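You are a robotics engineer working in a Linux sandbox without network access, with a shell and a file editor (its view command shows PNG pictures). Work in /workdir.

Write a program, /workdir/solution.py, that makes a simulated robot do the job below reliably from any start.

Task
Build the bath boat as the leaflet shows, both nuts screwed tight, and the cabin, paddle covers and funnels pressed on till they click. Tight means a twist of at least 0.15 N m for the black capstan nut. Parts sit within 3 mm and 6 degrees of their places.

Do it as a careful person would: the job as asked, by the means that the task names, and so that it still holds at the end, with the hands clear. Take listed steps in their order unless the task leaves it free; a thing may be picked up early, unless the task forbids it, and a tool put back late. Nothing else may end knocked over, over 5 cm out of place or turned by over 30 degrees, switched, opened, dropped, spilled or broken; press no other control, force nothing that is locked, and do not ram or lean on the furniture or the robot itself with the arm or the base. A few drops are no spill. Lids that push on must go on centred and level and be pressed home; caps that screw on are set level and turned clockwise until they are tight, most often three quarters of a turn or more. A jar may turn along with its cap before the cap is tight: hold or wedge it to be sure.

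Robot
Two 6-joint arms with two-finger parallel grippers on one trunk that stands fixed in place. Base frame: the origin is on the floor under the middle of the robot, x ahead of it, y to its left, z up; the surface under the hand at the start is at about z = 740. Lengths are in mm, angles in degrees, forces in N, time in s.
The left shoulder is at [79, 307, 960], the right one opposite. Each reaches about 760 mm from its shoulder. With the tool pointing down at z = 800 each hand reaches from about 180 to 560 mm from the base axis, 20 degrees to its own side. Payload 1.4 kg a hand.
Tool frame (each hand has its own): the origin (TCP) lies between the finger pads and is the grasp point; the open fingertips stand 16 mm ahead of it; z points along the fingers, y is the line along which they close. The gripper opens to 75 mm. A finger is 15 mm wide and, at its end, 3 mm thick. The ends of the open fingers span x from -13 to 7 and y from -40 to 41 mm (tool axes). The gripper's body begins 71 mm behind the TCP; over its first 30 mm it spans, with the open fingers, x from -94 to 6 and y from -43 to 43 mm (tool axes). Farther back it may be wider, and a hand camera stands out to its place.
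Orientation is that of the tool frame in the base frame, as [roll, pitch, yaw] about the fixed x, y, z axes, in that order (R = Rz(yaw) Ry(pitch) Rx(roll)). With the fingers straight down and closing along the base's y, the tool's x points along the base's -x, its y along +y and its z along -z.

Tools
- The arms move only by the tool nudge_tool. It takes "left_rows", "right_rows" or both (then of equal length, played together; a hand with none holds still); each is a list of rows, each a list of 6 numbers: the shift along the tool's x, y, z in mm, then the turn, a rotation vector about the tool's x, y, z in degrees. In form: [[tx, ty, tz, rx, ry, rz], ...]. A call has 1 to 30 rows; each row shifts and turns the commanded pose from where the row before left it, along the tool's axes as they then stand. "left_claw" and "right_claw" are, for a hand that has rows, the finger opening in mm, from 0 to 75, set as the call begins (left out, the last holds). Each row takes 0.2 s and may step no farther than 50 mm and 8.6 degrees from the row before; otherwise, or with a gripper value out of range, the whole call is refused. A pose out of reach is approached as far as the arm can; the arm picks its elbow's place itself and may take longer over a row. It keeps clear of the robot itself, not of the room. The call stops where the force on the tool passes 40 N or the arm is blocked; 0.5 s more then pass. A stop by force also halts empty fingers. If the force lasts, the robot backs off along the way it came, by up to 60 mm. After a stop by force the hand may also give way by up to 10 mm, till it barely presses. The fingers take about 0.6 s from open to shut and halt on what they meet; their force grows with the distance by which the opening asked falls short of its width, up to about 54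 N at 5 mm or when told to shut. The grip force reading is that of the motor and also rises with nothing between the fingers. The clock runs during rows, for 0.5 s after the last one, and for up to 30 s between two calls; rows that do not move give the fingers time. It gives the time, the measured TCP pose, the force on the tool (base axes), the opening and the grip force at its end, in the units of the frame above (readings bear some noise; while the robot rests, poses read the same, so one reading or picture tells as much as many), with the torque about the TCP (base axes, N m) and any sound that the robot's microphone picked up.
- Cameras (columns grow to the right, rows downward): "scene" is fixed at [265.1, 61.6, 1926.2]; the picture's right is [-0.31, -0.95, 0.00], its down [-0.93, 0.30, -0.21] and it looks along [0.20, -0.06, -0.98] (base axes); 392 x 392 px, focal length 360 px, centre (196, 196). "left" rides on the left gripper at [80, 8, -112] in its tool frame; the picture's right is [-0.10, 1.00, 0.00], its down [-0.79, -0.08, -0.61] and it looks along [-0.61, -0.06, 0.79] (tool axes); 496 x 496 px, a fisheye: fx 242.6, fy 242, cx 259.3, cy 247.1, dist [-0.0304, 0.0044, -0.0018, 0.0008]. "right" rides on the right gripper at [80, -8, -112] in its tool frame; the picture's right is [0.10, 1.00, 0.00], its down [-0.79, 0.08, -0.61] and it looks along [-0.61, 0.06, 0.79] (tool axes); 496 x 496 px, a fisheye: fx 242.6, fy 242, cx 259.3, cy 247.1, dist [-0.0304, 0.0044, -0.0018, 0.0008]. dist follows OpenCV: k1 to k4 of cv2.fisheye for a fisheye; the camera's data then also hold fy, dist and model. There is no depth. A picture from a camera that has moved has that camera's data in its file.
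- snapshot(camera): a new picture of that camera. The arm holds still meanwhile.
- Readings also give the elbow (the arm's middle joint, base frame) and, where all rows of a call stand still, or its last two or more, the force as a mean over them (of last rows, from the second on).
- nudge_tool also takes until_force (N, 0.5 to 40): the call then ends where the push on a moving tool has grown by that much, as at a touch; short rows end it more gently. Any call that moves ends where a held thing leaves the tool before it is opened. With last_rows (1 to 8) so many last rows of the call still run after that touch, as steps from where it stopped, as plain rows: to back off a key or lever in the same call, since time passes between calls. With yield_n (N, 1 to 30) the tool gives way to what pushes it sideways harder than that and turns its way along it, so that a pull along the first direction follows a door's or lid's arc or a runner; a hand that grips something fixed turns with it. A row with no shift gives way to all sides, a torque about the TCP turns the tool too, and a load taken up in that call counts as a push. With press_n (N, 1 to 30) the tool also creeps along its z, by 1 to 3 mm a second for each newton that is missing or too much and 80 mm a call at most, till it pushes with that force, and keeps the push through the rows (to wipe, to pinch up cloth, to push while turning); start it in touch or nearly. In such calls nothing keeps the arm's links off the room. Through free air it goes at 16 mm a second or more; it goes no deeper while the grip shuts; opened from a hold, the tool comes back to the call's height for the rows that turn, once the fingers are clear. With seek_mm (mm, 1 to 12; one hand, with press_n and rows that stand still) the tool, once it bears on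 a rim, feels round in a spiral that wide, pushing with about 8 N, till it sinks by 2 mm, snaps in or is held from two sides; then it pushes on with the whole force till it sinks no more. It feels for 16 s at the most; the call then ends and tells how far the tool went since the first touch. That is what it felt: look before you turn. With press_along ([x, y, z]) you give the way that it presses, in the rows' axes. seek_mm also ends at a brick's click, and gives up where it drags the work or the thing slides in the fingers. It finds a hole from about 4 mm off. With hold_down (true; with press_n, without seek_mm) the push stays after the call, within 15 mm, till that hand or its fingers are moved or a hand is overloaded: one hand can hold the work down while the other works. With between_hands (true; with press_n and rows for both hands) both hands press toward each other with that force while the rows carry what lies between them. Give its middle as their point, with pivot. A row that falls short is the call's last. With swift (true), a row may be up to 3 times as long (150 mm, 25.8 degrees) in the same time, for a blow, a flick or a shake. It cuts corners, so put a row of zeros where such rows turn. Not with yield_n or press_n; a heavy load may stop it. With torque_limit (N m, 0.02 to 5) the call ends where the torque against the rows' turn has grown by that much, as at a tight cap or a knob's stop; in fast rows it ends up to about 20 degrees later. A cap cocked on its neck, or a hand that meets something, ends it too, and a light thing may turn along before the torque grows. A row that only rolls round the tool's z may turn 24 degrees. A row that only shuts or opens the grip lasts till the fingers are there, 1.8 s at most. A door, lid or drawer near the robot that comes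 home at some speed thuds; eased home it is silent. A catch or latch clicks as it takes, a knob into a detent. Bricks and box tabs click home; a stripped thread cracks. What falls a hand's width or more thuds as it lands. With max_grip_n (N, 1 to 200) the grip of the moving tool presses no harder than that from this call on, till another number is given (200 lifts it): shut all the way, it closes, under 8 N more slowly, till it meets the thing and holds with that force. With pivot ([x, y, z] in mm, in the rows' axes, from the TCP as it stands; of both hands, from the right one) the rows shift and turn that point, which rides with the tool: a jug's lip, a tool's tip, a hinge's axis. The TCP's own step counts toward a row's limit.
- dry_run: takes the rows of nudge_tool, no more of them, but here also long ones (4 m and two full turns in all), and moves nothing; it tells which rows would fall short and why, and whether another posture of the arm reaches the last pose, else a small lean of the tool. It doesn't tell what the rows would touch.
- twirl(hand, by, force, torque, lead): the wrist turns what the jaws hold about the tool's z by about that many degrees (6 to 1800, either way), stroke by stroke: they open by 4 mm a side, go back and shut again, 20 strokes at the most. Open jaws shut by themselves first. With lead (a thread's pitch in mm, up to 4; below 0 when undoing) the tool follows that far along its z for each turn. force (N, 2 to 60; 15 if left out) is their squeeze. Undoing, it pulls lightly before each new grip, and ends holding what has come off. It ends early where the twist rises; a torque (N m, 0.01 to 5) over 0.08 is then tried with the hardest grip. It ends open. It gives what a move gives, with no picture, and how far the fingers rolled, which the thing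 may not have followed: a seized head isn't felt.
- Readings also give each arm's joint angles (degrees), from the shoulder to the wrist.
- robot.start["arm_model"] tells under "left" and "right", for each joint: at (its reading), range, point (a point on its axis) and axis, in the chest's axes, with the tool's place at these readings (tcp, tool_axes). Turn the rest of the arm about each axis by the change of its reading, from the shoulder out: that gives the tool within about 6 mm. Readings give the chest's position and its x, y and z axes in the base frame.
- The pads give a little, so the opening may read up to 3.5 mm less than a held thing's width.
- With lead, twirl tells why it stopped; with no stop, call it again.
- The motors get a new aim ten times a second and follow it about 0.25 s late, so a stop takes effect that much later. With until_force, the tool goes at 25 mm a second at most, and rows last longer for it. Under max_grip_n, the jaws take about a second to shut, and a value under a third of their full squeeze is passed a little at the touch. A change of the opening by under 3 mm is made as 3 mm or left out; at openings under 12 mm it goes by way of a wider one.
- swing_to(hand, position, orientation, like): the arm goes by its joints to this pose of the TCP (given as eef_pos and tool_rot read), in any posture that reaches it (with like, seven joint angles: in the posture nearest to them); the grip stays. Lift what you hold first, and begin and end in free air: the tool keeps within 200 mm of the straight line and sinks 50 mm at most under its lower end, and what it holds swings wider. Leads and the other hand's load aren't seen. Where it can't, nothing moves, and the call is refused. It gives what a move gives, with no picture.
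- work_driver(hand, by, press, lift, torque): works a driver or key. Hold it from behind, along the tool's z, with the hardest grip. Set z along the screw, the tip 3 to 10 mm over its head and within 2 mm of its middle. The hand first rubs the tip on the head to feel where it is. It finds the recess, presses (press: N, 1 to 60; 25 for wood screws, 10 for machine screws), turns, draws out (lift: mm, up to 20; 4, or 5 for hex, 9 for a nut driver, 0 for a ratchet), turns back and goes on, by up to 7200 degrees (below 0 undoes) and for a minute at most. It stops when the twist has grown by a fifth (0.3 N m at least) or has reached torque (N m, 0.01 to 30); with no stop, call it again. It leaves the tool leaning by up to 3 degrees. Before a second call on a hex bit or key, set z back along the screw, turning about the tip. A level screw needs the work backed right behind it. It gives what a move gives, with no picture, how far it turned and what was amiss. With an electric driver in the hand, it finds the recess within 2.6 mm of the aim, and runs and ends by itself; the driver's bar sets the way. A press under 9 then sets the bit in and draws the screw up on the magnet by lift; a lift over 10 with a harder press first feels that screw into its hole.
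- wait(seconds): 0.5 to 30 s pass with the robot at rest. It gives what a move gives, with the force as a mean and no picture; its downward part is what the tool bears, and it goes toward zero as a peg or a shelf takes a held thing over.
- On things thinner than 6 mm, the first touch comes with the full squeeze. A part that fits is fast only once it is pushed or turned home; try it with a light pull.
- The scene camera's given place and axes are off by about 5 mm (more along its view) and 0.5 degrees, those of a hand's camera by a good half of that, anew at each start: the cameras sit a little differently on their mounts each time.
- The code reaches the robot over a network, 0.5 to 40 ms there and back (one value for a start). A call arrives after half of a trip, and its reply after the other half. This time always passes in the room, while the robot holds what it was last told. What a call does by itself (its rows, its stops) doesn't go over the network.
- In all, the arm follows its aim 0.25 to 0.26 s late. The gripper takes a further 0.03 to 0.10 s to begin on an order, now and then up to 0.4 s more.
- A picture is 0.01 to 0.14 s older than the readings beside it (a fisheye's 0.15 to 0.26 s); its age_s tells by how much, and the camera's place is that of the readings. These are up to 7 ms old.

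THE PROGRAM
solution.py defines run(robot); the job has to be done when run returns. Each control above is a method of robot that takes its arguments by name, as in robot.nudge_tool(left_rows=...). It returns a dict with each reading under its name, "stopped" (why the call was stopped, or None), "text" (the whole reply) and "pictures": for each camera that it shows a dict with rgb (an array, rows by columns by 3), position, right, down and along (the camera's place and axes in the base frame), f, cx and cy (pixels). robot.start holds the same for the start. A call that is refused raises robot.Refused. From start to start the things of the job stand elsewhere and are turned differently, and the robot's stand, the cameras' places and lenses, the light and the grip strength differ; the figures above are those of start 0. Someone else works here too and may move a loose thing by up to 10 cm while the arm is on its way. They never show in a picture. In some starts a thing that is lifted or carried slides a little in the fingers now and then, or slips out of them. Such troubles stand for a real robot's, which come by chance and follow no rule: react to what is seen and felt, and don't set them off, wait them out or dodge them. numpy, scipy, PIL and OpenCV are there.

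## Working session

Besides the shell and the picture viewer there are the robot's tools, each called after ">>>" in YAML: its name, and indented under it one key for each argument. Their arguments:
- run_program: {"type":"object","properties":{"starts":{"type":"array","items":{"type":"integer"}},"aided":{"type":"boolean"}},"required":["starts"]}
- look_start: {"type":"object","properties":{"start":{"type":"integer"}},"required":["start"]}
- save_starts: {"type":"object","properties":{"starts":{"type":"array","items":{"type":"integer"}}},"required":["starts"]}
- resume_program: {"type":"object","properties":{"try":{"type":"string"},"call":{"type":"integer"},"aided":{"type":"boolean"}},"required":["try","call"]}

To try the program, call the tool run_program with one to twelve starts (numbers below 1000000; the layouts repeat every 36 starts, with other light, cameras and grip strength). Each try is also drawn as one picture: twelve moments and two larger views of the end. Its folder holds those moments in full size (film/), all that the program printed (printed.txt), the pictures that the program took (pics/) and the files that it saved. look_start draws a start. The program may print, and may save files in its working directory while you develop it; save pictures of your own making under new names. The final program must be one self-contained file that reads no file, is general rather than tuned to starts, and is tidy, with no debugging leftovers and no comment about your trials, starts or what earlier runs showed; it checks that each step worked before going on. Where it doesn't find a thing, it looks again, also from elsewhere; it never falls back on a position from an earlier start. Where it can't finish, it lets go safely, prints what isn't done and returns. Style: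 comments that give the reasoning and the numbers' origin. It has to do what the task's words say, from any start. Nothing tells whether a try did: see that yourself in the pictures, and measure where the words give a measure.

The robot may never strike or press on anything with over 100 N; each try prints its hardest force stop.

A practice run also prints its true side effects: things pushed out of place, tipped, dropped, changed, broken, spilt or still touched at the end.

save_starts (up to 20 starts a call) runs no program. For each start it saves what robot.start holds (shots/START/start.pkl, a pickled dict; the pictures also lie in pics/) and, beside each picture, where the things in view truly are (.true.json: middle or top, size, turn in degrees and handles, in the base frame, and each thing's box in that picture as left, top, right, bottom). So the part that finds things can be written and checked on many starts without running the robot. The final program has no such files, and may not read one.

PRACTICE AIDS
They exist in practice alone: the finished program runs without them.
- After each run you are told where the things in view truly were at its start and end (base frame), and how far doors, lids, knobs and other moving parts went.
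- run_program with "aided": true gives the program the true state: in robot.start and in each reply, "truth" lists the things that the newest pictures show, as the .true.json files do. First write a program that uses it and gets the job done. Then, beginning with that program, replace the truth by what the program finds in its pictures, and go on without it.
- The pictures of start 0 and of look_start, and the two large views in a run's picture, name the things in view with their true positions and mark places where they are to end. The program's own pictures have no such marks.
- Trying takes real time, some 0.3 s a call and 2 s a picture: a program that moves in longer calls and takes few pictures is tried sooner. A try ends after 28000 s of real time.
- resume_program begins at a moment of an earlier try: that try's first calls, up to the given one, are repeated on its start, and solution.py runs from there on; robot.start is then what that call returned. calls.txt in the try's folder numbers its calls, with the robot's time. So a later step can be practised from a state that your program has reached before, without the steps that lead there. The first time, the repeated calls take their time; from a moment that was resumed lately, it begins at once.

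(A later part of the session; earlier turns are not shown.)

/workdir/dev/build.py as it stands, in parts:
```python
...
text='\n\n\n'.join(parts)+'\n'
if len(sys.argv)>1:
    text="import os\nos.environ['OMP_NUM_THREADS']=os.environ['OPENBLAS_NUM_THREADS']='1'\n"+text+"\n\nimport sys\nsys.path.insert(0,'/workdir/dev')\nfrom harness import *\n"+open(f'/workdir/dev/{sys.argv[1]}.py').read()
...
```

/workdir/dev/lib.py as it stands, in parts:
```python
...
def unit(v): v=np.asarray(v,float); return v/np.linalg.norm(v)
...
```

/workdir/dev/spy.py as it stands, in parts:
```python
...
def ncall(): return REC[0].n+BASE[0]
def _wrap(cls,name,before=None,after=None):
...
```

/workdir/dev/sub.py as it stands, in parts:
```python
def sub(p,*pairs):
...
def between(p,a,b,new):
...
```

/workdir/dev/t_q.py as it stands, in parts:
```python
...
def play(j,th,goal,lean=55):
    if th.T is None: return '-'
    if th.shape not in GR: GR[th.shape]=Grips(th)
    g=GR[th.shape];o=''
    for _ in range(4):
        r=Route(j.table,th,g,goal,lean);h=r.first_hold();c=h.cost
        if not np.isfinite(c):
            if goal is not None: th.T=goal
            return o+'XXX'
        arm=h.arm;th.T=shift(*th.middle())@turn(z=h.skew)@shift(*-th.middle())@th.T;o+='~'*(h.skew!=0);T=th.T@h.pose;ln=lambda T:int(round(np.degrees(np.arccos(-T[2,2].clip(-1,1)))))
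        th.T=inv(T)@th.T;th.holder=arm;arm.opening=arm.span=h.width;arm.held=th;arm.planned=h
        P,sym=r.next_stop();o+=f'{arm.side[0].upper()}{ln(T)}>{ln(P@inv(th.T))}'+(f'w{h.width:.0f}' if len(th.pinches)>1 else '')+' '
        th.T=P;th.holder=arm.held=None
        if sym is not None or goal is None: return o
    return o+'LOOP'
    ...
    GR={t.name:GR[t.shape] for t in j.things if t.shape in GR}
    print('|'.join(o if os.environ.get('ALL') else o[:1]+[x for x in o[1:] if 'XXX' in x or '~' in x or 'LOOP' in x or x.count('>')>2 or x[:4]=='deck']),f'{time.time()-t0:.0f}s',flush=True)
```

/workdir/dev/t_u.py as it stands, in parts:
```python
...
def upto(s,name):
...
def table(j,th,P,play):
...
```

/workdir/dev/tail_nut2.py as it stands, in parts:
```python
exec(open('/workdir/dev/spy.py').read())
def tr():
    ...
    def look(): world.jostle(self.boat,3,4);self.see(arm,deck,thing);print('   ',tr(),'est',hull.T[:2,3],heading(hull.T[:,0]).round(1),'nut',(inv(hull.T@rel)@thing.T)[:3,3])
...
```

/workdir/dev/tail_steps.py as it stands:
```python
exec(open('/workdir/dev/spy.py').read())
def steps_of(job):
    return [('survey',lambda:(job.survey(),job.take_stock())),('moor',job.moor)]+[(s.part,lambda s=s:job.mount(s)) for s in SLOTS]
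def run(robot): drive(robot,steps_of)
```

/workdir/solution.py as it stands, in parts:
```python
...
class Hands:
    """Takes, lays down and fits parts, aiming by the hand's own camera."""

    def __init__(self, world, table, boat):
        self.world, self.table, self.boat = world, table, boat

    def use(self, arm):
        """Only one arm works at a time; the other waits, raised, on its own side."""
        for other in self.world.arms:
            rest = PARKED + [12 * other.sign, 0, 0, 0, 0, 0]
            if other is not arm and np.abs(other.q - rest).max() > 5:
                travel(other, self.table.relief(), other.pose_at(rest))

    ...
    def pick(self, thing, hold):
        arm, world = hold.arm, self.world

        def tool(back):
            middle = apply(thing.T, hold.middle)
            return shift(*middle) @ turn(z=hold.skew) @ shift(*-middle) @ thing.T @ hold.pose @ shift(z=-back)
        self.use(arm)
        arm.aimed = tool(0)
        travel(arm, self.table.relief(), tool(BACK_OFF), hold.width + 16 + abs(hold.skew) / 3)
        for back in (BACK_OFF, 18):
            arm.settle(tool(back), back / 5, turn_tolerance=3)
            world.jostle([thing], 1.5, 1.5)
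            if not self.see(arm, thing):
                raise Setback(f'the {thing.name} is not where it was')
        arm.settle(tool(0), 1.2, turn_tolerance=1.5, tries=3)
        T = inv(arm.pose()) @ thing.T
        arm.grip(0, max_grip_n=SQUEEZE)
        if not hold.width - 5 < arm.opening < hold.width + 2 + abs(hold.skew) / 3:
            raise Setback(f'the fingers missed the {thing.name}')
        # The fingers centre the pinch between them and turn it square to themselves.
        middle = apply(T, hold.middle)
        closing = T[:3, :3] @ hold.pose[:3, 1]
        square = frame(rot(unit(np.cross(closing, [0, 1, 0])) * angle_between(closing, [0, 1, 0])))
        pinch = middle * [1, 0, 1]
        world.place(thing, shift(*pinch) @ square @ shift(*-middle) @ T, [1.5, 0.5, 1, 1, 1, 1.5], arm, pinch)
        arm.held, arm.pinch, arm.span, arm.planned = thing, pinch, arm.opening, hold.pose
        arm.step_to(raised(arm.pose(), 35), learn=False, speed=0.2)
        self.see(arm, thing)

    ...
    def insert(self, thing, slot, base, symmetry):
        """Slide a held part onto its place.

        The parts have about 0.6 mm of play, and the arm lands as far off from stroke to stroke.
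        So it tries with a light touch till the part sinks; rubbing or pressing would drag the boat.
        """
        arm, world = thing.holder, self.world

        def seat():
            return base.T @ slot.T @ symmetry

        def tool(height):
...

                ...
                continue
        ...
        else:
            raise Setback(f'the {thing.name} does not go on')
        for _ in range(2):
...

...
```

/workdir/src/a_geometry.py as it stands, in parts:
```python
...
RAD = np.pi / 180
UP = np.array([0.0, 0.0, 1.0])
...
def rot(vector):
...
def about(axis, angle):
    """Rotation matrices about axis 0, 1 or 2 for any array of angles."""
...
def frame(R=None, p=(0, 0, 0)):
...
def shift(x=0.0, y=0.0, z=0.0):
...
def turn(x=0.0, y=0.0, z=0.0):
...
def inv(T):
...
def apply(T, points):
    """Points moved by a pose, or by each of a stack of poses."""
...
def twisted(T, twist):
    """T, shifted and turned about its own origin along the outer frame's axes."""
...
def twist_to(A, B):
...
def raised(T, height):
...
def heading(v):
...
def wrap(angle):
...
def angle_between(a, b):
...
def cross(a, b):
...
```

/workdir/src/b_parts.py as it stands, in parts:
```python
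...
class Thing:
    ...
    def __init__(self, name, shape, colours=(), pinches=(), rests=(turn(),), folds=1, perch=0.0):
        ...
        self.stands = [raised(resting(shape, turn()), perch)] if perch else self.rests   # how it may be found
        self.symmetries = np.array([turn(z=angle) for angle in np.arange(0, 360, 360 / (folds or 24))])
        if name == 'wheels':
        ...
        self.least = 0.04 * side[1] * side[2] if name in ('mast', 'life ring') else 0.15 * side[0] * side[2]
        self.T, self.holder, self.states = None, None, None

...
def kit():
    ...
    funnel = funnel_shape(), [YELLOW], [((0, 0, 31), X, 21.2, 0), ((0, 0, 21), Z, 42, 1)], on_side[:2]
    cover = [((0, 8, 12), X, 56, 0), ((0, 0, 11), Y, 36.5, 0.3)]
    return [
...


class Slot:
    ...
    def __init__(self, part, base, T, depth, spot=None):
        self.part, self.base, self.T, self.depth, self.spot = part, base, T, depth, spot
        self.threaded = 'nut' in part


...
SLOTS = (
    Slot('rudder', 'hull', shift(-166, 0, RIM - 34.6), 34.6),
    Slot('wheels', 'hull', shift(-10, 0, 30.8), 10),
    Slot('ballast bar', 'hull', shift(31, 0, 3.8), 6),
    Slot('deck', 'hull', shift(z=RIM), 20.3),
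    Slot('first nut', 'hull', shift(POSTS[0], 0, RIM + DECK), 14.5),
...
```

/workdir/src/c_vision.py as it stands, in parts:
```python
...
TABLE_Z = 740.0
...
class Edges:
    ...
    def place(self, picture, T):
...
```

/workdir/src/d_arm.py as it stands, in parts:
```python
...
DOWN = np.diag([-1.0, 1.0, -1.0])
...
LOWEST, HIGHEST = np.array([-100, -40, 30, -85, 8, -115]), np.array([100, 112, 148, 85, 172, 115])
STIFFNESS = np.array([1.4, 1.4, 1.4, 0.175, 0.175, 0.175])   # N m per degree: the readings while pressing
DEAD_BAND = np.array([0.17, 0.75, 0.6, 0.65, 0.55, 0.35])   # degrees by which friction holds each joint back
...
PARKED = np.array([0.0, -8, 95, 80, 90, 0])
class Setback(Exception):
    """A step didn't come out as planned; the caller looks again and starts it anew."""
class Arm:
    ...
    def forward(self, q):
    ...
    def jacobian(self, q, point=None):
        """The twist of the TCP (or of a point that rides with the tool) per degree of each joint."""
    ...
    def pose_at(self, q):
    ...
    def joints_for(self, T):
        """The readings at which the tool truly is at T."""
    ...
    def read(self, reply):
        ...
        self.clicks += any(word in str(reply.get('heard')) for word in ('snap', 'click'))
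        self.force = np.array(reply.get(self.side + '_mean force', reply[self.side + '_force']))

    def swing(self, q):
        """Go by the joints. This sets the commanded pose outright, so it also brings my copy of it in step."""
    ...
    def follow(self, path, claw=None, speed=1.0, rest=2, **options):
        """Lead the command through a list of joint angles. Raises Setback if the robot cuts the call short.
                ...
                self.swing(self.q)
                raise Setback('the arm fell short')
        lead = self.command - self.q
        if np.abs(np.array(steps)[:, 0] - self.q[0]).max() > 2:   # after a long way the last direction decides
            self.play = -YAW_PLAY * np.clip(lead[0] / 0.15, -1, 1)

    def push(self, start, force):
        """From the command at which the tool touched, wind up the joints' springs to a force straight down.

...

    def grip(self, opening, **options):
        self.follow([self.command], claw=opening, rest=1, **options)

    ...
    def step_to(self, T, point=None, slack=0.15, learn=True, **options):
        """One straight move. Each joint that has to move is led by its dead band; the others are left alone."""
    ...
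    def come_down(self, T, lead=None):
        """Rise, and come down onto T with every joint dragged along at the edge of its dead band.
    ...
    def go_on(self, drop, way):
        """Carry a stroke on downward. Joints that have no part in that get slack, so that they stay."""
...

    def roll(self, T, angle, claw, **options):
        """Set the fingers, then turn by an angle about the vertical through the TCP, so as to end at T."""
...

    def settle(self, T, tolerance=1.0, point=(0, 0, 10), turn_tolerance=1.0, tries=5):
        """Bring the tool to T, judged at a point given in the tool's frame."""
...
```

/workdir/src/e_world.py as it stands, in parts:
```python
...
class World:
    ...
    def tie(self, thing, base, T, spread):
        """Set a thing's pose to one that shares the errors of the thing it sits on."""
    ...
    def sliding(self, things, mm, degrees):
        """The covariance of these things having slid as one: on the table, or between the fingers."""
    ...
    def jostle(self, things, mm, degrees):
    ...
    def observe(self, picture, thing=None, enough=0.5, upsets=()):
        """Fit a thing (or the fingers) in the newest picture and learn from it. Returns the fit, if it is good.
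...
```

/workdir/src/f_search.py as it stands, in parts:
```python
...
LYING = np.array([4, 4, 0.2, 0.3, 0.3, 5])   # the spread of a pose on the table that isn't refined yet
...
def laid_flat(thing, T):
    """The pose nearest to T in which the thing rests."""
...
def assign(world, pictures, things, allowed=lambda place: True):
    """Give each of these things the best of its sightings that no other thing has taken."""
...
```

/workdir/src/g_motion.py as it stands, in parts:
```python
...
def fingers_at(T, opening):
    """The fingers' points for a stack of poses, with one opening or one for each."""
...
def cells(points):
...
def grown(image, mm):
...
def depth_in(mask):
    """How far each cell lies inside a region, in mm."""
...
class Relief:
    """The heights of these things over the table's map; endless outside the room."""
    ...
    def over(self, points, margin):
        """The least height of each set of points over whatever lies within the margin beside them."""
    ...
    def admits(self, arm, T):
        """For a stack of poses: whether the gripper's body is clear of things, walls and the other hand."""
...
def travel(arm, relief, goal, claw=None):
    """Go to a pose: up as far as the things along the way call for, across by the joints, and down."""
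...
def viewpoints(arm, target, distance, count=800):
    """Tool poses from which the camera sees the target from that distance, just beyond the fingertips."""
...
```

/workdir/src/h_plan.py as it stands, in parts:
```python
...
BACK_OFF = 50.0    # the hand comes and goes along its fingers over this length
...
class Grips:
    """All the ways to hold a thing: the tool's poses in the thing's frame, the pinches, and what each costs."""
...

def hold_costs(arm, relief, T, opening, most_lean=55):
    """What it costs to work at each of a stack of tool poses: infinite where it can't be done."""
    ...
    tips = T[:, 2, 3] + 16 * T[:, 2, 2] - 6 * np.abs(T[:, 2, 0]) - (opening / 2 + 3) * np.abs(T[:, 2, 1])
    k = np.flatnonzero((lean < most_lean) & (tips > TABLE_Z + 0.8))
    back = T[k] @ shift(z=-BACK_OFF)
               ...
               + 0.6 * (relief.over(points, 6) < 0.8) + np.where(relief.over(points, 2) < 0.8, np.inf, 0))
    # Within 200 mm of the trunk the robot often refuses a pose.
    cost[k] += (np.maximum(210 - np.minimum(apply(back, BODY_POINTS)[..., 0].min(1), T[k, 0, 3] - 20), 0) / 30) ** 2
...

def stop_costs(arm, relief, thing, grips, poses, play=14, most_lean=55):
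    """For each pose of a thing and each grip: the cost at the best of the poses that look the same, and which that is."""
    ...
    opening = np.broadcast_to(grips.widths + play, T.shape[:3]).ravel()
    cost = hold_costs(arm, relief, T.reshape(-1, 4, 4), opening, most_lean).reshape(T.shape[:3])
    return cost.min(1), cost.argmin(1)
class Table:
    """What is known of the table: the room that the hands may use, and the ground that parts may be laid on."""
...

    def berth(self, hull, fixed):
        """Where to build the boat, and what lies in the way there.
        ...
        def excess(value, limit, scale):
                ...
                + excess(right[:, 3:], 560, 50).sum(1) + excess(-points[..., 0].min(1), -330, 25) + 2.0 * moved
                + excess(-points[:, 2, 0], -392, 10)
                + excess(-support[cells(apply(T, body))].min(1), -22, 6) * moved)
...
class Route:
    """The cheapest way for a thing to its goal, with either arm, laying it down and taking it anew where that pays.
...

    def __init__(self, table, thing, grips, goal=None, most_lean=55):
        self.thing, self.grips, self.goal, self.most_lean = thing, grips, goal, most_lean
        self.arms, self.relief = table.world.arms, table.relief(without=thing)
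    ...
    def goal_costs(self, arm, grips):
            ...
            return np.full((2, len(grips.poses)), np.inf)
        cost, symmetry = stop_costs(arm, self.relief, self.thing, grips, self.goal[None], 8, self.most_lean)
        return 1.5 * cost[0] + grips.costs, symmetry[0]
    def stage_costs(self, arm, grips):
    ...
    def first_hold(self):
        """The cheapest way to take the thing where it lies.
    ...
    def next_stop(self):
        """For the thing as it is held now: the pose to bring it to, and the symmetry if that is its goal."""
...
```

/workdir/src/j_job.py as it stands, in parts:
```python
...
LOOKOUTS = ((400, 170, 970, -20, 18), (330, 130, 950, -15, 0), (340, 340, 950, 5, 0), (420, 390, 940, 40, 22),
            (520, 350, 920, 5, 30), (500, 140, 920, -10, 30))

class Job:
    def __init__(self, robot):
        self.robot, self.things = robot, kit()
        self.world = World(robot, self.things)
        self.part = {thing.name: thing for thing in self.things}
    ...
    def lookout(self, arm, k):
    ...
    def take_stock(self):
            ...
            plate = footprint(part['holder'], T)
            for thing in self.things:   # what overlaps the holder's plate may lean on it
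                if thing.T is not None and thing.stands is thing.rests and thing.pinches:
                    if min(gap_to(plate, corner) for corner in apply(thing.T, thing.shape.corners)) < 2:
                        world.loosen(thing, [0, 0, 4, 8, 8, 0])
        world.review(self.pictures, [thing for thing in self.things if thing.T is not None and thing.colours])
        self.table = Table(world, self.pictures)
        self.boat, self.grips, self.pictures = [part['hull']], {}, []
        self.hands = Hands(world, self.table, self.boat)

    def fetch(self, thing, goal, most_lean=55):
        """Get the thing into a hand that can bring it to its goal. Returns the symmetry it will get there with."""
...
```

```bash
cd /workdir; export OMP_NUM_THREADS=1; cat > /tmp/e.py <<'EOF'
import sys; sys.path.insert(0,'dev')
from sub import sub, between
between('src/d_arm.py',"    def push(","    def grip(",'''    def spring(self, q, force):
        """By how much the command must lead the joints for the fingertips to press straight down.

        A command that merely went deeper would push sideways as well, since the wrist is the softest.
        """
        return self.jacobian(q, apply(self.forward(q), (0, 0, 16)))[2] / RAD * -force / 1000 / STIFFNESS

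    def push(self, start, force):
        """Wind up to a force, from the command at which the tool touched."""
        self.follow(list(np.linspace(self.command, start + self.spring(self.q, force), 5)[1:]))

''')
between('src/d_arm.py',"    def roll(","    def settle(",'''    def sweep(self, T, angle=0.0, force=0.0, **options):
        """Go straight to T, turning by an angle about the vertical on the way, and pressing down till the end."""
        start = self.pose()
        twist = twist_to(start, frame(rot(-angle * UP) @ T[:3, :3], T[:3, 3]))
        path = self.joints_for(np.array([
            twisted(twisted(start, k * twist - self.wobble), np.r_[0, 0, 0, k * angle * UP])
            for k in np.linspace(0, 1, int(max(abs(angle) / 7.5, np.linalg.norm(twist[:3]) / 6)) + 2)]))
        lead, commands = 0.0, [self.command] * (2 if 'claw' in options else 0)
        for before, q in zip(path, path[1:]):
            lead = np.where(np.abs(q - before) > 0.05, np.sign(q - before) * DEAD_BAND, lead)
            commands.append(q + lead + self.spring(q, force))
        self.follow(commands + [path[-1] + lead], rest=1, **options)

''')
sub('src/d_arm.py',("""                raise Setback('the arm fell short')
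""","""                raise Setback('the arm fell short')
            if self.held and self.opening < 1.5:
                raise Setback(f'the {self.held.name} slipped out of the fingers')
"""))
sub('src/b_parts.py',("360 / (folds or 24)","360 / (folds or 36)"),
("self.T, self.holder, self.states = None, None, None","self.T, self.holder, self.states, self.lost = None, None, None, False"),
("cover = [((0, 8, 12), X, 56, 0), ","cover = [((0, 8, 12), X, 56, 0), ((0, 4, 12), X, 56, 0.4), "),
("""        self.threaded = 'nut' in part
""","""        self.thread = 7.5 if 'nut' in part else 0   # the last of the way, which has to be screwed
"""))
sub('src/h_plan.py',
("def hold_costs(arm, relief, T, opening, most_lean=55):","def hold_costs(arm, relief, T, opening):"),
("(lean < most_lean)","(lean < np.where(opening > 0, 55, 63))"),
("""    # Within 200 mm""","""    cost[k] += 0.7 * (relief.over(apply(T[k], np.linspace((18, 0, 0), arm.mount[:3, 3], 20)), 6) < 0)   # the view is blocked
    # Within 200 mm"""),
("play=14, most_lean=55):","play=14):"),("opening, most_lean).reshape","opening).reshape"),
("goal=None, most_lean=55):","goal=None):"),("self.goal, self.most_lean = thing, grips, goal, most_lean","self.goal = thing, grips, goal"),(", 8, self.most_lean)",", 8)"),
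("+ excess(-points[:, 2, 0], -392, 10)","+ excess(-points[:, 2, 0], -392, 10) + excess(-points[:, 3, 0], -375, 12)"),
("""    def berth(self""","""    def touches(self, arm, spot, most_lean):
        \"\"\"Poses in which the lowest corner of the shut fingertips touches a spot.\"\"\"
        lean, side, roll = np.mgrid[-15:most_lean + 1:5, -15:16:5, -105:106:15].reshape(3, -1)
        R = about(2, heading(spot - arm.shoulder)) @ about(1, 180 - lean) @ about(0, side) @ about(2, roll)
        corner = np.clip(8 * R[:, 2], -1, 1) * [6, 2.7, 16]
        return frame(R, spot - (R * corner[:, None]).sum(-1))

    def tow(self, thing):
        \"\"\"For a thing that no hand can take: an arm, its touch on the thing's top, and the way to slide it to a better place.\"\"\"
        relief, outline = self.relief(without=thing), apply(thing.T, thing.shape.skeleton)
        spot = apply(thing.T, thing.pinches[0][0])
        spot[2] = Relief([thing], self.room).grown[2][cells(spot)]
        space, ground, best = depth_in(relief.height <= TABLE_Z), depth_in(self.ground), (np.inf,)
        for arm in self.world.arms:
            T = self.touches(arm, spot, 60)
            first = hold_costs(arm, self.relief(), raised(T, 6), 0)
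            T, first = T[np.argsort(first)[:60]], np.sort(first)[:60]
            for angle, length in product(range(0, 360, 15), (50, 80, 110, 140)):
                way = length * about(2, angle)[:, 0]
                gaps = [space[cells(outline + k * way)].min() for k in np.linspace(0.2, 1, 12)]
                cost = (first + hold_costs(arm, relief, shift(*way) @ raised(T, 6), 0) + 8 * np.mean(np.less(gaps, 5))
                        + abs(np.linalg.norm((spot + way - arm.shoulder)[:2]) - 400) / 25 - min(gaps[-1], 40) / 20
                        + max(20 - ground[cells(spot + way)], 0))
                if cost.min() < best[0]:
                    best = cost.min(), arm, inv(thing.T) @ T[np.argmin(cost)], way
        if np.isinf(best[0]):
            raise Setback(f'no hand gets at the {thing.name}')
        return best[1:]

    def berth(self"""))
EOF
python3 /tmp/e.py
cat > src/i_hands.py <<'EOF'
from h_plan import *

# ------------------------------------------------------------------ handling

SQUEEZE = 30   # N: holds the heaviest part ten times over, and is harmless to hard plastic
PITCH = 1.25   # of the posts' M8 thread
TIGHT = 0.27   # N m: the 0.15 asked for, and more than the joints' friction can add to the reading


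class Hands:
    """Takes, lays down and fits parts, aiming by the hand's own camera."""

    def __init__(self, world, table, boat):
        self.world, self.table, self.boat = world, table, boat

    def use(self, arm, aim=None):
        """Only one arm works at a time; the other waits, raised, on its own side."""
        for other in self.world.arms:
            rest, other.aimed = PARKED + [12 * other.sign, 0, 0, 0, 0, 0], None
            if other is not arm and np.abs(other.q - rest).max() > 5:
                travel(other, self.table.relief(), other.pose_at(rest))
        if arm:
            arm.aimed = aim

    # ---- looking

    def see(self, arm, *things):
        """Take a picture and fit these things in it, in this order. Returns the fits of those that were found."""
        world, found = self.world, {}
        picture = world.look(arm)
        for thing in things:
            if thing.holder:
                world.jostle([thing], 0.15, 0.3)
                upsets = [world.sliding([thing], 3, 8), world.sliding([thing], 6, 25)]
            elif thing not in self.boat:
                upsets = [world.sliding([thing], 8, 10)]
            else:
                upsets = [] if set(found) & set(self.boat) else [world.sliding(self.boat, 8, 4)]
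            fit = world.observe(picture, thing, 0.38, upsets)
            if fit:
                found[thing] = fit
        return found

    def landmarks(self, base):
        """The big parts of the boat, and the base; the deck first, as it hides most of the hull."""
        return sorted((thing for thing in self.boat if thing is base or thing.name in ('hull', 'deck', 'roof')),
                      key=lambda thing: thing.name != 'deck')

    def sees_boat(self, arm, base):
        """Look at the held part and the boat. Whether enough of the boat showed to aim by."""
        fits = self.see(arm, *[arm.held] * bool(arm.held), *self.landmarks(base))
        return sum(fit.length for thing, fit in fits.items() if thing in self.boat) > 150

    def approach(self, arm, T, base, claw=None):
        """Go to a pose over the boat, and make sure where the boat is."""
        back = 50 * unit(T[:3, 0] * [-1, -1, 0])
        for pose in (T, shift(*back) @ raised(T, 25)):   # from there, a big part in the hand doesn't hide it
            travel(arm, self.table.relief(), pose, claw)
            self.world.jostle(self.boat, 2, 0.7)
            if self.sees_boat(arm, base):
                return
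        self.landmarks(None)[0].lost = True
        raise Setback('the boat is not where it was')

    def misfit(self, arm, thing, slot, base):
        """Look at a part on the boat. Returns how far it is off its seat, in mm and degrees, or None if it isn't seen."""
        world = self.world
        seats = slot.T @ thing.symmetries
        seat = seats[np.argmax(((base.T @ seats)[:, :3, :3] * thing.T[:3, :3]).sum((1, 2)))]
        world.tie(thing, base, base.T @ seat, [0.7, 0.7, 3, 2, 2, 1.5])
        world.jostle(self.boat, 1, 0.4)
        if thing not in self.see(arm, *[other for other in self.landmarks(base) if other is not thing], thing):
            return None
        print('   misfit', twist_to(base.T @ seat, thing.T))   # dbg
        return np.linalg.norm(twist_to(base.T @ seat, thing.T).reshape(2, 3), axis=1)

    # ---- taking and laying down

    def close_in(self, arm, thing, tool, claw):
        """Come near a thing on the table, looking at it from two distances. tool gives the pose for a distance."""
        self.use(arm, tool(0))
        travel(arm, self.table.relief(), tool(BACK_OFF), claw)
        for back in (BACK_OFF, 18):
            arm.settle(tool(back), back / 5, turn_tolerance=3)
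            self.world.jostle([thing], 1.5, 1.5)
            if not self.see(arm, thing):
                thing.lost = True
                raise Setback(f'the {thing.name} is not where it was')

    def pick(self, thing, hold):
        arm, world = hold.arm, self.world

        def tool(back):
            middle = apply(thing.T, hold.middle)
            return shift(*middle) @ turn(z=hold.skew) @ shift(*-middle) @ thing.T @ hold.pose @ shift(z=-back)
        self.close_in(arm, thing, tool, hold.width + 16 + abs(hold.skew) / 3)
        arm.settle(tool(0), 1.2, turn_tolerance=1.5, tries=3)
        T = inv(arm.pose()) @ thing.T
        arm.grip(0, max_grip_n=SQUEEZE)
        if not max(hold.width - 5, 1.5) < arm.opening < hold.width + 2 + abs(hold.skew) / 3:
            world.jostle([thing], 4, 8)
            raise Setback(f'the fingers missed the {thing.name}')
        # The fingers centre the pinch between them and turn it square to themselves.
        middle = apply(T, hold.middle)
        closing = T[:3, :3] @ hold.pose[:3, 1]
        square = frame(rot(unit(np.cross(closing, [0, 1, 0])) * angle_between(closing, [0, 1, 0])))
        pinch = middle * [1, 0, 1]
        world.place(thing, shift(*pinch) @ square @ shift(*-middle) @ T, [1.5, 0.5, 1, 1, 1.5, 1.5], arm, pinch)
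        arm.held, arm.pinch, arm.span, arm.planned = thing, pinch, arm.opening, hold
        arm.step_to(raised(arm.pose(), 35), learn=False, speed=0.2)
        self.see(arm, thing)

    def let_go(self, arm):
        """Book the held thing as standing where it is now."""
        thing, arm.held = arm.held, None
        self.world.place(thing, thing.pose(), LYING)

    def release(self, arm, play):
        self.let_go(arm)
        arm.grip(arm.opening + 2 + play)
        arm.step_to(arm.pose() @ shift(z=-BACK_OFF), learn=False, speed=0.25)
        arm.swing(arm.command)

    def put_down(self, thing, T):
        arm = thing.holder
        self.use(arm, T @ inv(thing.T))
        travel(arm, self.table.relief(), raised(arm.aimed, 20))
        self.see(arm, thing)
        arm.settle(raised(T, 5) @ inv(thing.T), 2.5, turn_tolerance=2)
        arm.step_to(raised(T, -2.5) @ inv(thing.T), learn=False, speed=0.1)
        self.release(arm, 14)
        self.world.place(thing, laid_flat(thing, thing.T), LYING)
        thing.lost = not self.see(arm, thing)

    def tow(self, thing):
        """Slide a thing along with 5 N on its top: the rubber fingertips grip it far better than the table does."""
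        arm, touch, way = self.table.tow(thing)
        self.close_in(arm, thing, lambda back: thing.T @ touch @ shift(z=-back), 40)
        arm.grip(0)
        arm.settle(thing.T @ touch, 1.5, tries=2)
        arm.push(arm.command, 5)
        arm.sweep(shift(*way) @ arm.pose(), force=5)
        self.world.place(thing, shift(*way) @ thing.T, LYING)
        arm.step_to(raised(arm.pose(), 45), learn=False, speed=0.25)
        thing.lost = True

    # ---- fitting

    def insert(self, thing, slot, base, symmetry):
        """Slide a held part onto its place.

        The parts have about 0.6 mm of play, and the arm lands as far off from stroke to stroke.
        So it tries with a light touch till the part sinks; rubbing or pressing would drag the boat.
        """
        arm, world = thing.holder, self.world

        def seat():
            return base.T @ slot.T @ symmetry

        def tool(height):
            return raised(seat(), height) @ inv(thing.T)

        def offset():   # under load, the arm bends and reads too low
            return thing.pose()[:3, 3] - seat()[:3, 3] + 0.4 * max(arm.force[2], 0) * UP
        self.use(arm, tool(0))
        self.approach(arm, tool(slot.depth + 15), base)
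        aims = np.mgrid[-3:3.1:0.25, -3:3.1:0.25].reshape(2, -1).T
        chance, lead = (1 + (aims ** 2).sum(1)) ** -2.0, None   # of the part being truly centred when it seems to be there
        for attempt in range(25):
            aim = aims[np.argmax(chance)]
            new, way = arm.come_down(shift(*aim) @ tool(slot.depth + 3), lead)
            lead = new if lead is None else lead + (new - lead) / min(attempt + 1, 3)
            self.sees_boat(arm, base)
            print('   hover', aim, offset() - slot.depth * UP, twist_to(seat(), thing.pose())[3:], arm.force)   # dbg
            if np.linalg.norm(offset()[:2] - aim) > 1.3:
                continue
            chance *= 1 - 0.6 * np.exp(-0.5 * ((aims - offset()[:2]) ** 2).sum(1) / 0.55 ** 2)
            arm.go_on(offset()[2] - slot.depth + 5.5, way)
            print('   down', offset() - slot.depth * UP, arm.force)   # dbg
            if offset()[2] < slot.depth - 2.3:
                break
            world.jostle(self.boat, 0.3, 0.1)
        else:
            raise Setback(f'the {thing.name} does not go on')
        for _ in range(5):
            if offset()[2] > slot.thread + 1.5 and arm.force[2] < 7:
                arm.go_on(min(offset()[2] - slot.thread + 2, 14), 0)
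                print('   home', offset(), arm.force)   # dbg
        if arm.force[2] > 4:   # or the hand would spring down as it lets go
            arm.swing(arm.q)

    def screw(self, nut, slot, base):
        """Turn a nut down its post, stroke by stroke, till it is tight.

        The hand presses down meanwhile: unweighted, the boat would turn along at 0.06 N m.
        """
        world, seat = self.world, base.T @ slot.T
        gap = np.clip(nut.T[2, 3] - seat[2, 3], 0, slot.thread)

        def tool(yaw, height=0.0):   # the fingertips reach to 6 mm from the nut's underside
            return frame(about(2, yaw) @ DOWN, apply(base.T @ slot.T, (0, 0, gap + 22 + height)))
        # The longest stroke that an arm has room for, with 20 degrees to spare; it spans whole ribs of the nut.
        costs = np.array([hold_costs(arm, self.table.relief(without=nut), tool(np.arange(0, 360, 5)), 36) for arm in world.arms])
        costs = np.array([np.max([np.roll(costs, k, axis=1) for k in range(9 * ribs + 5)], axis=0) + 12 / ribs for ribs in (1, 2, 3, 4)])
        if np.isinf(costs.min()):
            raise Setback(f'no hand stands upright over the {nut.name}')
        ribs, which, k = np.unravel_index(np.argmin(costs), costs.shape)
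        arm, start, stroke = world.arms[which], 5 * k, 45 * (ribs + 1)
        print('   screw', arm.side, start, stroke, costs.min(), gap)   # dbg
        self.use(arm)
        self.approach(arm, tool(start, 25), base, 40)
        for _ in range(3600 // stroke):
            arm.settle(tool(start), 1.5, tries=3)
            arm.follow([arm.command] * 2 + [arm.q + arm.spring(arm.q, 10)], claw=0, max_grip_n=SQUEEZE)
            if abs(arm.opening - 26) > 4:
                raise Setback(f'the fingers missed the {nut.name}')
            try:
                arm.sweep(frame(tool(start - stroke), arm.pose()[:3, 3] - PITCH * stroke / 360 * UP), -stroke, 10, torque_limit=0.15)
                tight = False
            except Setback:
                tight = self.tighten(arm)
            turned = wrap(start - heading(-arm.pose()[:, 0]) - 100) + 100
            print('   stroke', round(turned), arm.force, arm.torque, arm.opening, arm.pose()[:3, 3] - tool(0)[:3, 3])   # dbg
            gap = 0 if tight else max(gap - PITCH * turned / 360, 0)
            world.tie(nut, base, raised(base.T @ slot.T, gap), [0.2] * 6)
            if tight:
                arm.grip(40)
                arm.step_to(raised(arm.pose(), 45), learn=False, speed=0.25)
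                world.jostle(self.boat, 3, 3)
                return arm
            arm.sweep(tool(start, 3), turned, claw=40)
            world.jostle(self.boat, 3, 2)
            self.sees_boat(arm, base)
        raise Setback(f'the {nut.name} does not get tight')

    def tighten(self, arm):
        """Wind on in small steps. The twist must show both in the reading and in how far the last joint trails."""
        arm.follow([arm.command, arm.q + arm.spring(arm.q, 15)], claw=0, max_grip_n=200)
        T, start = arm.pose(), arm.q - arm.joints_for(arm.pose())
        for angle in range(3, 25, 3):
            q = start + arm.joints_for(twisted(T, np.r_[0, 0, 0, -angle * UP]))
            arm.follow([q + arm.spring(q, 15 + angle / 4)])
            twist = min(arm.torque[2], ((arm.command - arm.q - DEAD_BAND) * STIFFNESS)[5])
            print('   tighten', angle, round(twist, 2), arm.torque[2], arm.force)   # dbg
            if twist > TIGHT or angle >= 9 and twist < 0.08:
                break
        arm.swing(arm.q)
        return twist > TIGHT

    def press(self, thing, spot, forces):
        """Press on a spot with shut fingertips, harder and harder, till it clicks. Returns the arm, and whether it did."""
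        relief, arms = self.table.relief(), self.world.arms
        T = np.array([self.table.touches(arm, apply(thing.T, spot), 30) for arm in arms])
        costs = np.array([hold_costs(arm, relief, raised(poses, 4), 0) for arm, poses in zip(arms, T)]) + 16 * (1 + T[..., 2, 2])
        if np.isinf(costs.min()):
            raise Setback(f'no hand gets at the {thing.name}')
        which, k = np.unravel_index(np.argmin(costs), costs.shape)
        arm, offset = arms[which], T[which, k, :3, 3] - apply(thing.T, spot)

        def tool(height):
            return frame(T[which, k], apply(thing.T, spot) + offset + height * UP)
        self.use(arm, tool(0))
        self.approach(arm, tool(25), thing, 40)
        arm.grip(0)
        way = arm.come_down(tool(3))[1]
        self.sees_boat(arm, thing)
        if np.linalg.norm(twist_to(arm.pose(), tool(3))[:2]) > 1.5:
            way = arm.come_down(tool(3), arm.command - arm.q)[1]
        arm.go_on(8, way)
        touch, clicks = arm.command, arm.clicks
        for force in forces:
            arm.push(touch, force)
            print('   pushed', arm.side, force, apply(arm.pose(), (0, 0, 16)) - apply(thing.T, spot), arm.force)   # dbg
            if arm.clicks > clicks:
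                break
        arm.push(touch, 0)
        arm.step_to(tool(45), learn=False, speed=0.25)
        arm.grip(50)
        return arm, arm.clicks > clicks

    def regroup(self):
        """After a setback: note what didn't work, and get the hand clear."""
        for arm in self.world.arms:
            if arm.held and arm.opening < 1.5:
                arm.held.lost = True
                self.let_go(arm)
            if arm.aimed is not None:
                arm.failed.append(arm.aimed)
            if arm.pose()[2, 3] < TABLE_Z + 160:
                arm.swing(arm.q)
                if not arm.held:
                    arm.grip(arm.opening + 12)
                arm.follow(np.clip(arm.joints_for(raised(arm.pose() @ shift(z=-15), 20)[None]), LOWEST, HIGHEST), speed=0.2)
EOF
cat > /tmp/e.py <<'EOF'
import sys; sys.path.insert(0,'dev')
from sub import sub, between
sub('src/d_arm.py',("""        self.force = np.array(reply.get(self.side + '_mean force', reply[self.side + '_force']))
""","""        self.force = np.array(reply.get(self.side + '_mean force', reply[self.side + '_force']))
        self.torque = reply[self.side + '_torque']
"""))
sub('src/j_job.py',("""        self.table = Table(world, self.pictures)
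""","""        for thing in self.things:
            thing.lost = thing.T is None and bool(thing.colours)
            if thing.stands is not thing.rests:   # from now on it may also lie on the table
                thing.stands = thing.stands + thing.rests
        self.table = Table(world, self.pictures)
"""))
between('src/j_job.py',"    def fetch(",None,'''    def views_of(self, place, distance):
        """Three views of a place for a free hand: the steepest, and two from other sides."""
        relief, views = self.table.relief(), []
        for arm in sorted(self.world.arms, key=lambda arm: np.linalg.norm(place - arm.shoulder) + 300 * bool(arm.held)):
            T = viewpoints(arm, place, distance)
            T = T[relief.admits(arm, T) & (relief.over(fingers_at(T, 75), 14) > (90 if arm.held else 25))]
            sights = unit((T @ arm.mount)[:, :3, 3] - place)
            merit = sights[:, 2].copy()
            while len(T) and len(views) < 3:
                k = np.argmax(merit)
                views.append((arm, T[k]))
                merit -= np.maximum(0.5 - np.linalg.norm(sights - sights[k], axis=1), 0)
        return views

    def find(self, thing):
        """Look for a thing that isn't where it was: first around there, then all over the table."""
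        world, pictures = self.world, []
        was = {other: other.T for other in (self.boat if thing in self.boat else [thing])}
        views = [] if thing.T is None else self.views_of(np.r_[thing.middle()[:2], TABLE_Z], 290)
        views += [(arm, arm.pose_at(self.lookout(arm, k))) for arm in world.arms for k in range(len(LOOKOUTS))]
        for arm, T in views:
            self.hands.use(arm)
            travel(arm, self.table.relief(), T, None if arm.held else 75)
            pictures.append(world.look(arm))
            if len(pictures) > 1:
                for other in was:
                    other.T = None
                assign(world, pictures, [thing], lambda place: self.table.room[cells(place)])
                thing.lost = thing.T is None
                for other, T in was.items():
                    if thing.lost:
                        other.T = T
                    elif other is not thing:
                        world.tie(other, thing, thing.T @ inv(was[thing]) @ T, [0.3] * 6)
                if not thing.lost:
                    return
        raise Setback(f'the {thing.name} is nowhere to be seen')

    def fetch(self, thing, goal):
        """Get the thing into a hand that can bring it to its goal. Returns the symmetry it will get there with."""
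        if thing.shape not in self.grips:
            self.grips[thing.shape] = Grips(thing)
        for _ in range(6):
            if thing.lost:
                self.find(thing)
            route = Route(self.table, thing, self.grips[thing.shape], goal)
            if not thing.holder:
                hold = route.first_hold()
                if np.isinf(hold.cost):
                    self.hands.tow(thing)
                    continue
                self.hands.pick(thing, hold)
            T, symmetry = route.next_stop()
            if symmetry is not None:
                return symmetry
            self.hands.put_down(thing, T)
            if goal is None:
                return None
        raise Setback(f'the {thing.name} gets no nearer to its place')

    def moor(self):
        """Set the hull where both hands can work on it."""
        hull = self.part['hull']
        if not hull.holder:
            self.berth, blocking = self.table.berth(hull, [self.part['holder'], self.part['deck']])
            for thing in [arm.held for arm in self.world.arms if arm.held] + blocking:
                self.fetch(thing, None)
        if self.berth is not None:
            self.fetch(hull, self.berth)
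            self.hands.put_down(hull, self.berth)

    def inspect(self, arm, thing, slot, base):
        """How far a part is off its seat. If it doesn't show there from any side, it has to be found."""
        misfit = self.hands.misfit(arm, thing, slot, base)
        for arm, T in self.views_of(thing.middle(), 200) if misfit is None else ():
            self.hands.use(arm)
            travel(arm, self.table.relief(), T, 75)
            misfit = self.hands.misfit(arm, thing, slot, base)
            if misfit is not None:
                break
        if misfit is None:
            self.boat.remove(thing)
            thing.lost = True
            raise Setback(f'the {thing.name} is not on the boat')
        return misfit

    def mount(self, slot):
        thing, base, hands, arm = self.part[slot.part], self.part[slot.base], self.hands, None
        if thing not in self.boat:
            symmetry = self.fetch(thing, base.T @ slot.T)
            arm, clicks = thing.holder, thing.holder.clicks
            hands.insert(thing, slot, base, symmetry)
            self.boat.append(thing)
            hands.release(arm, 8)
            if slot.spot and arm.clicks > clicks:
                return
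        if slot.thread:
            arm = hands.screw(thing, slot, base)
        misfit = self.inspect(arm or self.world.arms[0], thing, slot, base)
        if slot.spot and (misfit < (6, 6)).all():
            if not hands.press(thing, slot.spot, (10, 18, 25, 31, 35))[1]:
                raise Setback(f'the {thing.name} does not click')
            self.world.tie(thing, base, frame(thing.T, (base.T @ slot.T)[:3, 3]), [0.3] * 6)
        elif (misfit > ALLOWED).any():
            self.boat.remove(thing)
            raise Setback(f'the {thing.name} does not sit right')

    def persist(self, step, *arguments):
        """Carry out a step; after a setback, see how things stand and go on from there."""
        for attempt in range(7):
            try:
                if attempt:
                    self.hands.regroup()
                for thing in self.boat:
                    if thing.lost:
                        self.find(thing)
                return step(*arguments)
            except Setback as setback:
                reason = setback
                print('  SETBACK', reason)   # dbg
        raise reason
''')
sub('src/j_job.py',("\n\n\nclass Job:","\nALLOWED = (3, 6)   # mm and degrees by which a part may be off its place\n\n\nclass Job:"))
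sub('dev/build.py',("if len(sys.argv)>1:","if len(sys.argv)==1: text=re.sub(r'^.*# dbg\\n','',text,flags=re.M)\nelse:"))
sub('dev/tail_steps.py',("('moor',job.moor)","('moor',lambda:job.persist(job.moor))"),("job.mount(s)","(job.persist(job.mount,s),report(job,s))"))
sub('dev/t_q.py',("Route(j.table,th,g,goal,lean)","Route(j.table,th,g,goal)"),("for _ in range(4):","for _ in range(6):"),
("""        if not np.isfinite(c):
""","""        if not np.isfinite(c):
            try:
                arm,touch,way=j.table.tow(th);o+=f'TOW{arm.side[0]}{np.degrees(np.arccos(-(th.T@touch)[2,2])):.0f}({way[0]:.0f},{way[1]:.0f}) ';th.T=shift(*way)@th.T;continue
            except Setback: pass
"""),("'LOOP' in x","'LOOP' in x or 'TOW' in x"))
open('dev/spy.py','a').write('''
TRUE={'rudder':'rudder','wheels':'wheels','bar':'bar','deck':'deck','nut':'nut','cabin':'boat cabin','roof':'roof','funnel':'funnel','wheelhouse':'wheelhouse','ring':'ring','mast':'mast'}
def report(job,slot):
    seen=REC[0].seen;th=job.part[slot.part];key=TRUE.get(slot.part.split()[-1],slot.part.split()[0]+' paddle')
    ref=[t for t in seen if 'hull' in t['name']];me=[t for t in seen if key in t['name']]
    if not ref or not me: return
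    H=frame(turn(z=ref[0]['yaw']),ref[0]['centre'])@shift(*-job.part['hull'].shape.middle)
    T=slot.T;b=slot.base
    while b!='hull': s=[s for s in SLOTS if s.part==b][0];T=s.T@T;b=s.base
    t=min(me,key=lambda t:np.linalg.norm(t['centre']-apply(H@T,th.shape.middle)))
    print('  TRUE',slot.part,apply(inv(H),t['centre'])-apply(T,th.shape.middle),'yaw',wrap(t['yaw']-ref[0]['yaw']),'tilt',t['tilt'],'hull',ref[0]['centre'],ref[0]['yaw'])
_wrap(Hands,'tow',lambda h,t: print(' tow',t.name,t.middle().round(),'call',ncall()))
_wrap(Job,'find',lambda j,t: print(' find',t.name,'call',ncall()),lambda j,r,t: print('  found at',t.middle().round(),'up',t.T[2,:3],'call',ncall()))
''')
EOF
python3 /tmp/e.py; cd dev; (python3 t_q.py 0 1 2 3 4 5 6 7 8 9 > ../tmp/q0.txt 2>&1 &) ; timeout 560 python3 t_q.py 10 11 12 13 14 15 16 17 18 19 > ../tmp/q1.txt 2>&1; sleep 15; cat ../tmp/q0.txt ../tmp/q1.txt
```

```text
0: (457,-67,124)->(410,24,78)|deck R30>30w36 R10>10w30 |cove L30>30w36 L50>50w36 R10>10w56 |funn XXX 21s
1: (386,147,-86)->(386,-12,-102)|deck L0>0w30 |whee ~R50>50  17s
2: (300,49,83)->(386,24,90)|deck L20>20w30 |cabi R10>10w36 L40>50w36 L0>0w39  23s
3: (360,124,70)->(394,36,90)|deck L20>20w30  20s
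4: (469,135,97)->(394,12,84)|deck L20>20w36 L0>0w30 |cabi R10>10w34 L50>40w36 L0>0w39  18s
5: (434,64,-100)->(402,-12,-90)|deck L30>30w30 |cabi R0>0w36 L40>50w36 L10>10w39  18s
6: (486,32,-93)->(394,12,-90)|rudd XXX|deck L20>20w36 |cabi R0>0w34 L40>50w36 L0>0w39  17s
7: (477,57,-94)->(394,-24,-84)|deck R30>30w36 L10>10w30 L10>10w30 |cabi R20>20w34 L40>50w36 L10>10w39 |whee ~R50>50  22s
8: (579,13,-78)->(402,-12,-84)|deck XXX|cabi R0>0w34 R40>50w36 R10>10w39  19s
9: (423,-23,-95)->(402,0,-96)|deck L30>30w30 |cabi R30>30w34 R40>50w36 R10>10w39  20s
10: (359,-82,-88)->(378,0,-102)|rudd ~R32>32 R42>40 |deck R20>20w30 |cabi R0>0w34 R40>50w36 R10>10w39  19s
11: (464,-104,45)->(394,12,84)|deck R30>30w36 R10>10w30 |cabi R10>10w34 R40>50w36 R10>10w39 |cove XXX 19s
12: (409,128,-88)->(410,-12,-84)|deck L10>10w30 |cabi R0>0w34 L40>50w36 L10>10w39  19s
13: (410,91,-92)->(394,0,-84)|deck L30>30w30 L0>0w30 |cabi R10>10w34 L40>50w36 L10>10w39 |funn ~R50>40w21  18s
14: (386,-79,-94)->(386,-24,-96)|deck R10>10w30 |cabi R10>10w34 R40>50w36 R0>0w39  18s
15: (499,37,-98)->(386,-36,-108)|rudd ~R28>28 L42>40 |deck R40>40w30 |cabi L0>0w34 L40>50w36 L10>10w39  21s
16: (511,143,101)->(394,-60,114)|rudd XXX|deck L20>20w36 L10>10w30 |cove L0>0w56 R20>20w56 R10>10w56 |funn XXX 28s
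17: (550,-98,-93)->(394,-36,-96)|rudd R18>18 R2>2 R42>40 |deck XXX|cabi R0>0w36 R40>50w36 R0>0w39  15s
18: (394,-130,-97)|deck R20>20w30  15s
19: (551,-82,-98)->(418,0,-90)|rudd XXX|deck XXX|cabi R0>0w36 R40>50w36 R10>10w39  16s
```

```bash
cd /workdir; export OMP_NUM_THREADS=1; sed -i 's/corner = np.clip(8 \* R\[:, 2\], -1, 1)/corner = np.clip(-8 * R[:, 2], -1, 1)/' src/h_plan.py; cd dev; (python3 t_q.py 0 6 8 11 > ../tmp/q0.txt 2>&1 &) ; timeout 560 python3 t_q.py 16 17 19 > ../tmp/q1.txt 2>&1; sleep 25; cat ../tmp/q0.txt ../tmp/q1.txt
```

```text
0: (457,-67,124)->(410,24,78)|deck R30>30w36 R10>10w30 |cove L30>30w36 L50>50w36 R10>10w56 |funn TOWr30(-36,135) R41>50w21  23s
6: (486,32,-93)->(394,12,-90)|rudd TOWr35(-121,-70) TOWr7(-43,-25) TOWr5(-77,-21) TOWr5(13,-48) TOWr5(0,50) TOWr5(-0,-50) LOOP|deck L20>20w36 |cabi R0>0w34 L40>50w36 L0>0w39  22s
8: (579,13,-78)->(402,-12,-84)|deck TOWl40(-140,0) L30>30w30 L0>0w30 |cabi R0>0w34 R40>50w36 R10>10w39  17s
11: (464,-104,45)->(394,12,84)|deck R30>30w36 R10>10w30 |cabi R10>10w34 R40>50w36 R10>10w39 |cove TOWl50(-99,99) L30>30w56  20s
16: (511,143,101)->(394,-60,114)|rudd TOWr16(-106,28) TOWr5(-57,-57) TOWr5(35,35) TOWr5(-35,-35) TOWr5(35,35) TOWr5(-35,-35) LOOP|deck L20>20w36 L10>10w30 |cove L0>0w56 R20>20w56 R10>10w56 |funn TOWr45(-121,-70) R22>20w21 L40>50w21  41s
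17: (550,-98,-93)->(394,-36,-96)|rudd R18>18 R2>2 R42>40 |deck TOWr30(-110,0) R20>20w30 |cabi R0>0w36 R40>50w36 R0>0w39  14s
19: (551,-82,-98)->(418,0,-90)|rudd TOWr50(-135,-36) ~R28>28 R2>2 R32>50 |deck TOWr35(-135,36) R30>30w30 |cabi R0>0w36 R40>50w36 R10>10w39  17s
```

```bash
cd /workdir/dev; export OMP_NUM_THREADS=1; cat > /tmp/d.py <<'EOF'
import sys;sys.path.insert(0,'/workdir/dev')
from t_u import *
from t_top import top
ims=[]
for s in (6,16,5):
  j,th,goal=upto(s,'rudder');g=Grips(th);r=Route(j.table,th,g,goal)
  gc=np.array([r.goal_costs(a,g)[0] for a in r.arms]);sc=np.array([r.stage_costs(a,g)[0] for a in r.arms])
  print(s,len(r.stages),'goal grips',np.isfinite(gc).sum(1),'stage grips',np.isfinite(sc).any(1).sum(1),'both',(np.isfinite(gc)&np.isfinite(sc).any(1)).sum(1),'onward',np.isfinite(r.onward).sum())
  for a in (0,1):
    def d(k): P=g.poses[k];m=apply(inv(P),g.middles[k]);return (round(np.degrees(np.arctan2(P[1,2],-P[2,2]))),'lu'[int(P[2,0]>0)],round(m[0],1),round(16-m[2],1))
    print(' goal',sorted({d(k) for k in np.flatnonzero(np.isfinite(gc[a])) if abs(d(k)[0])>25}).__str__().replace('np.float64','').replace(' ',''))
    print(' stage',sorted({d(k) for k in np.flatnonzero(np.isfinite(sc[a]).any(0)) if abs(d(k)[0])<55}).__str__().replace('np.float64','').replace(' ',''))
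EOF
python3 /tmp/d.py
```

```text
6 217 goal grips [19  4] stage grips [51 45] both [0 0] onward 0
 goal [(-30,'l',(0.0),(2.5)),(30,'l',(0.0),(2.5)),(40,'l',(0.0),(2.5))]
 stage [(-50,'l',(0.0),(2.5)),(-50,'l',(0.0),(5.0)),(-50,'u',(-0.0),(2.5)),(-50,'u',(-0.0),(5.0)),(-40,'l',(0.0),(2.5)),(-40,'l',(0.0),(5.0)),(-40,'u',(-0.0),(2.5)),(-40,'u',(-0.0),(5.0)),(-30,'u',(-0.0),(2.5))]
 goal [(-50,'l',(0.0),(2.5)),(-40,'l',(0.0),(2.5)),(40,'l',(0.0),(2.5)),(50,'l',(0.0),(2.5))]
 stage [(-50,'u',(-0.0),(2.5)),(-50,'u',(-0.0),(5.0)),(-40,'u',(-0.0),(2.5)),(-40,'u',(-0.0),(5.0)),(-30,'u',(-0.0),(2.5))]
16 243 goal grips [ 0 16] stage grips [51 47] both [0 0] onward 0
 goal []
 stage [(-50,'l',(0.0),(2.5)),(-50,'l',(0.0),(5.0)),(-50,'u',(-0.0),(2.5)),(-50,'u',(-0.0),(5.0)),(-40,'l',(0.0),(2.5)),(-40,'l',(0.0),(5.0)),(-40,'u',(-0.0),(2.5)),(-40,'u',(-0.0),(5.0)),(-30,'u',(-0.0),(2.5))]
 goal [(-40,'l',(0.0),(2.5)),(-30,'l',(0.0),(2.5)),(30,'l',(0.0),(2.5)),(40,'l',(0.0),(2.5))]
 stage [(-50,'l',(0.0),(2.5)),(-50,'l',(0.0),(5.0)),(-50,'u',(-0.0),(2.5)),(-50,'u',(-0.0),(5.0)),(-40,'u',(-0.0),(2.5)),(-40,'u',(-0.0),(5.0)),(-30,'u',(-0.0),(2.5))]
5 175 goal grips [20  4] stage grips [51 49] both [1 1] onward 172
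 goal [(-40,'l',(0.0),(2.5)),(-30,'l',(0.0),(2.5)),(30,'l',(0.0),(2.5)),(40,'l',(0.0),(2.5))]
 stage [(-50,'l',(0.0),(2.5)),(-50,'l',(0.0),(5.0)),(-50,'u',(-0.0),(2.5)),(-50,'u',(-0.0),(5.0)),(-40,'l',(0.0),(2.5)),(-40,'l',(0.0),(5.0)),(-40,'u',(-0.0),(2.5)),(-40,'u',(-0.0),(5.0)),(-30,'u',(-0.0),(2.5))]
 goal [(-50,'l',(0.0),(2.5)),(-40,'l',(0.0),(2.5)),(40,'l',(0.0),(2.5)),(50,'l',(0.0),(2.5))]
 stage [(-50,'l',(0.0),(2.5)),(-50,'l',(0.0),(5.0)),(-50,'u',(-0.0),(2.5)),(-50,'u',(-0.0),(5.0)),(-40,'u',(-0.0),(2.5)),(-40,'u',(-0.0),(5.0)),(-30,'u',(-0.0),(2.5))]
```

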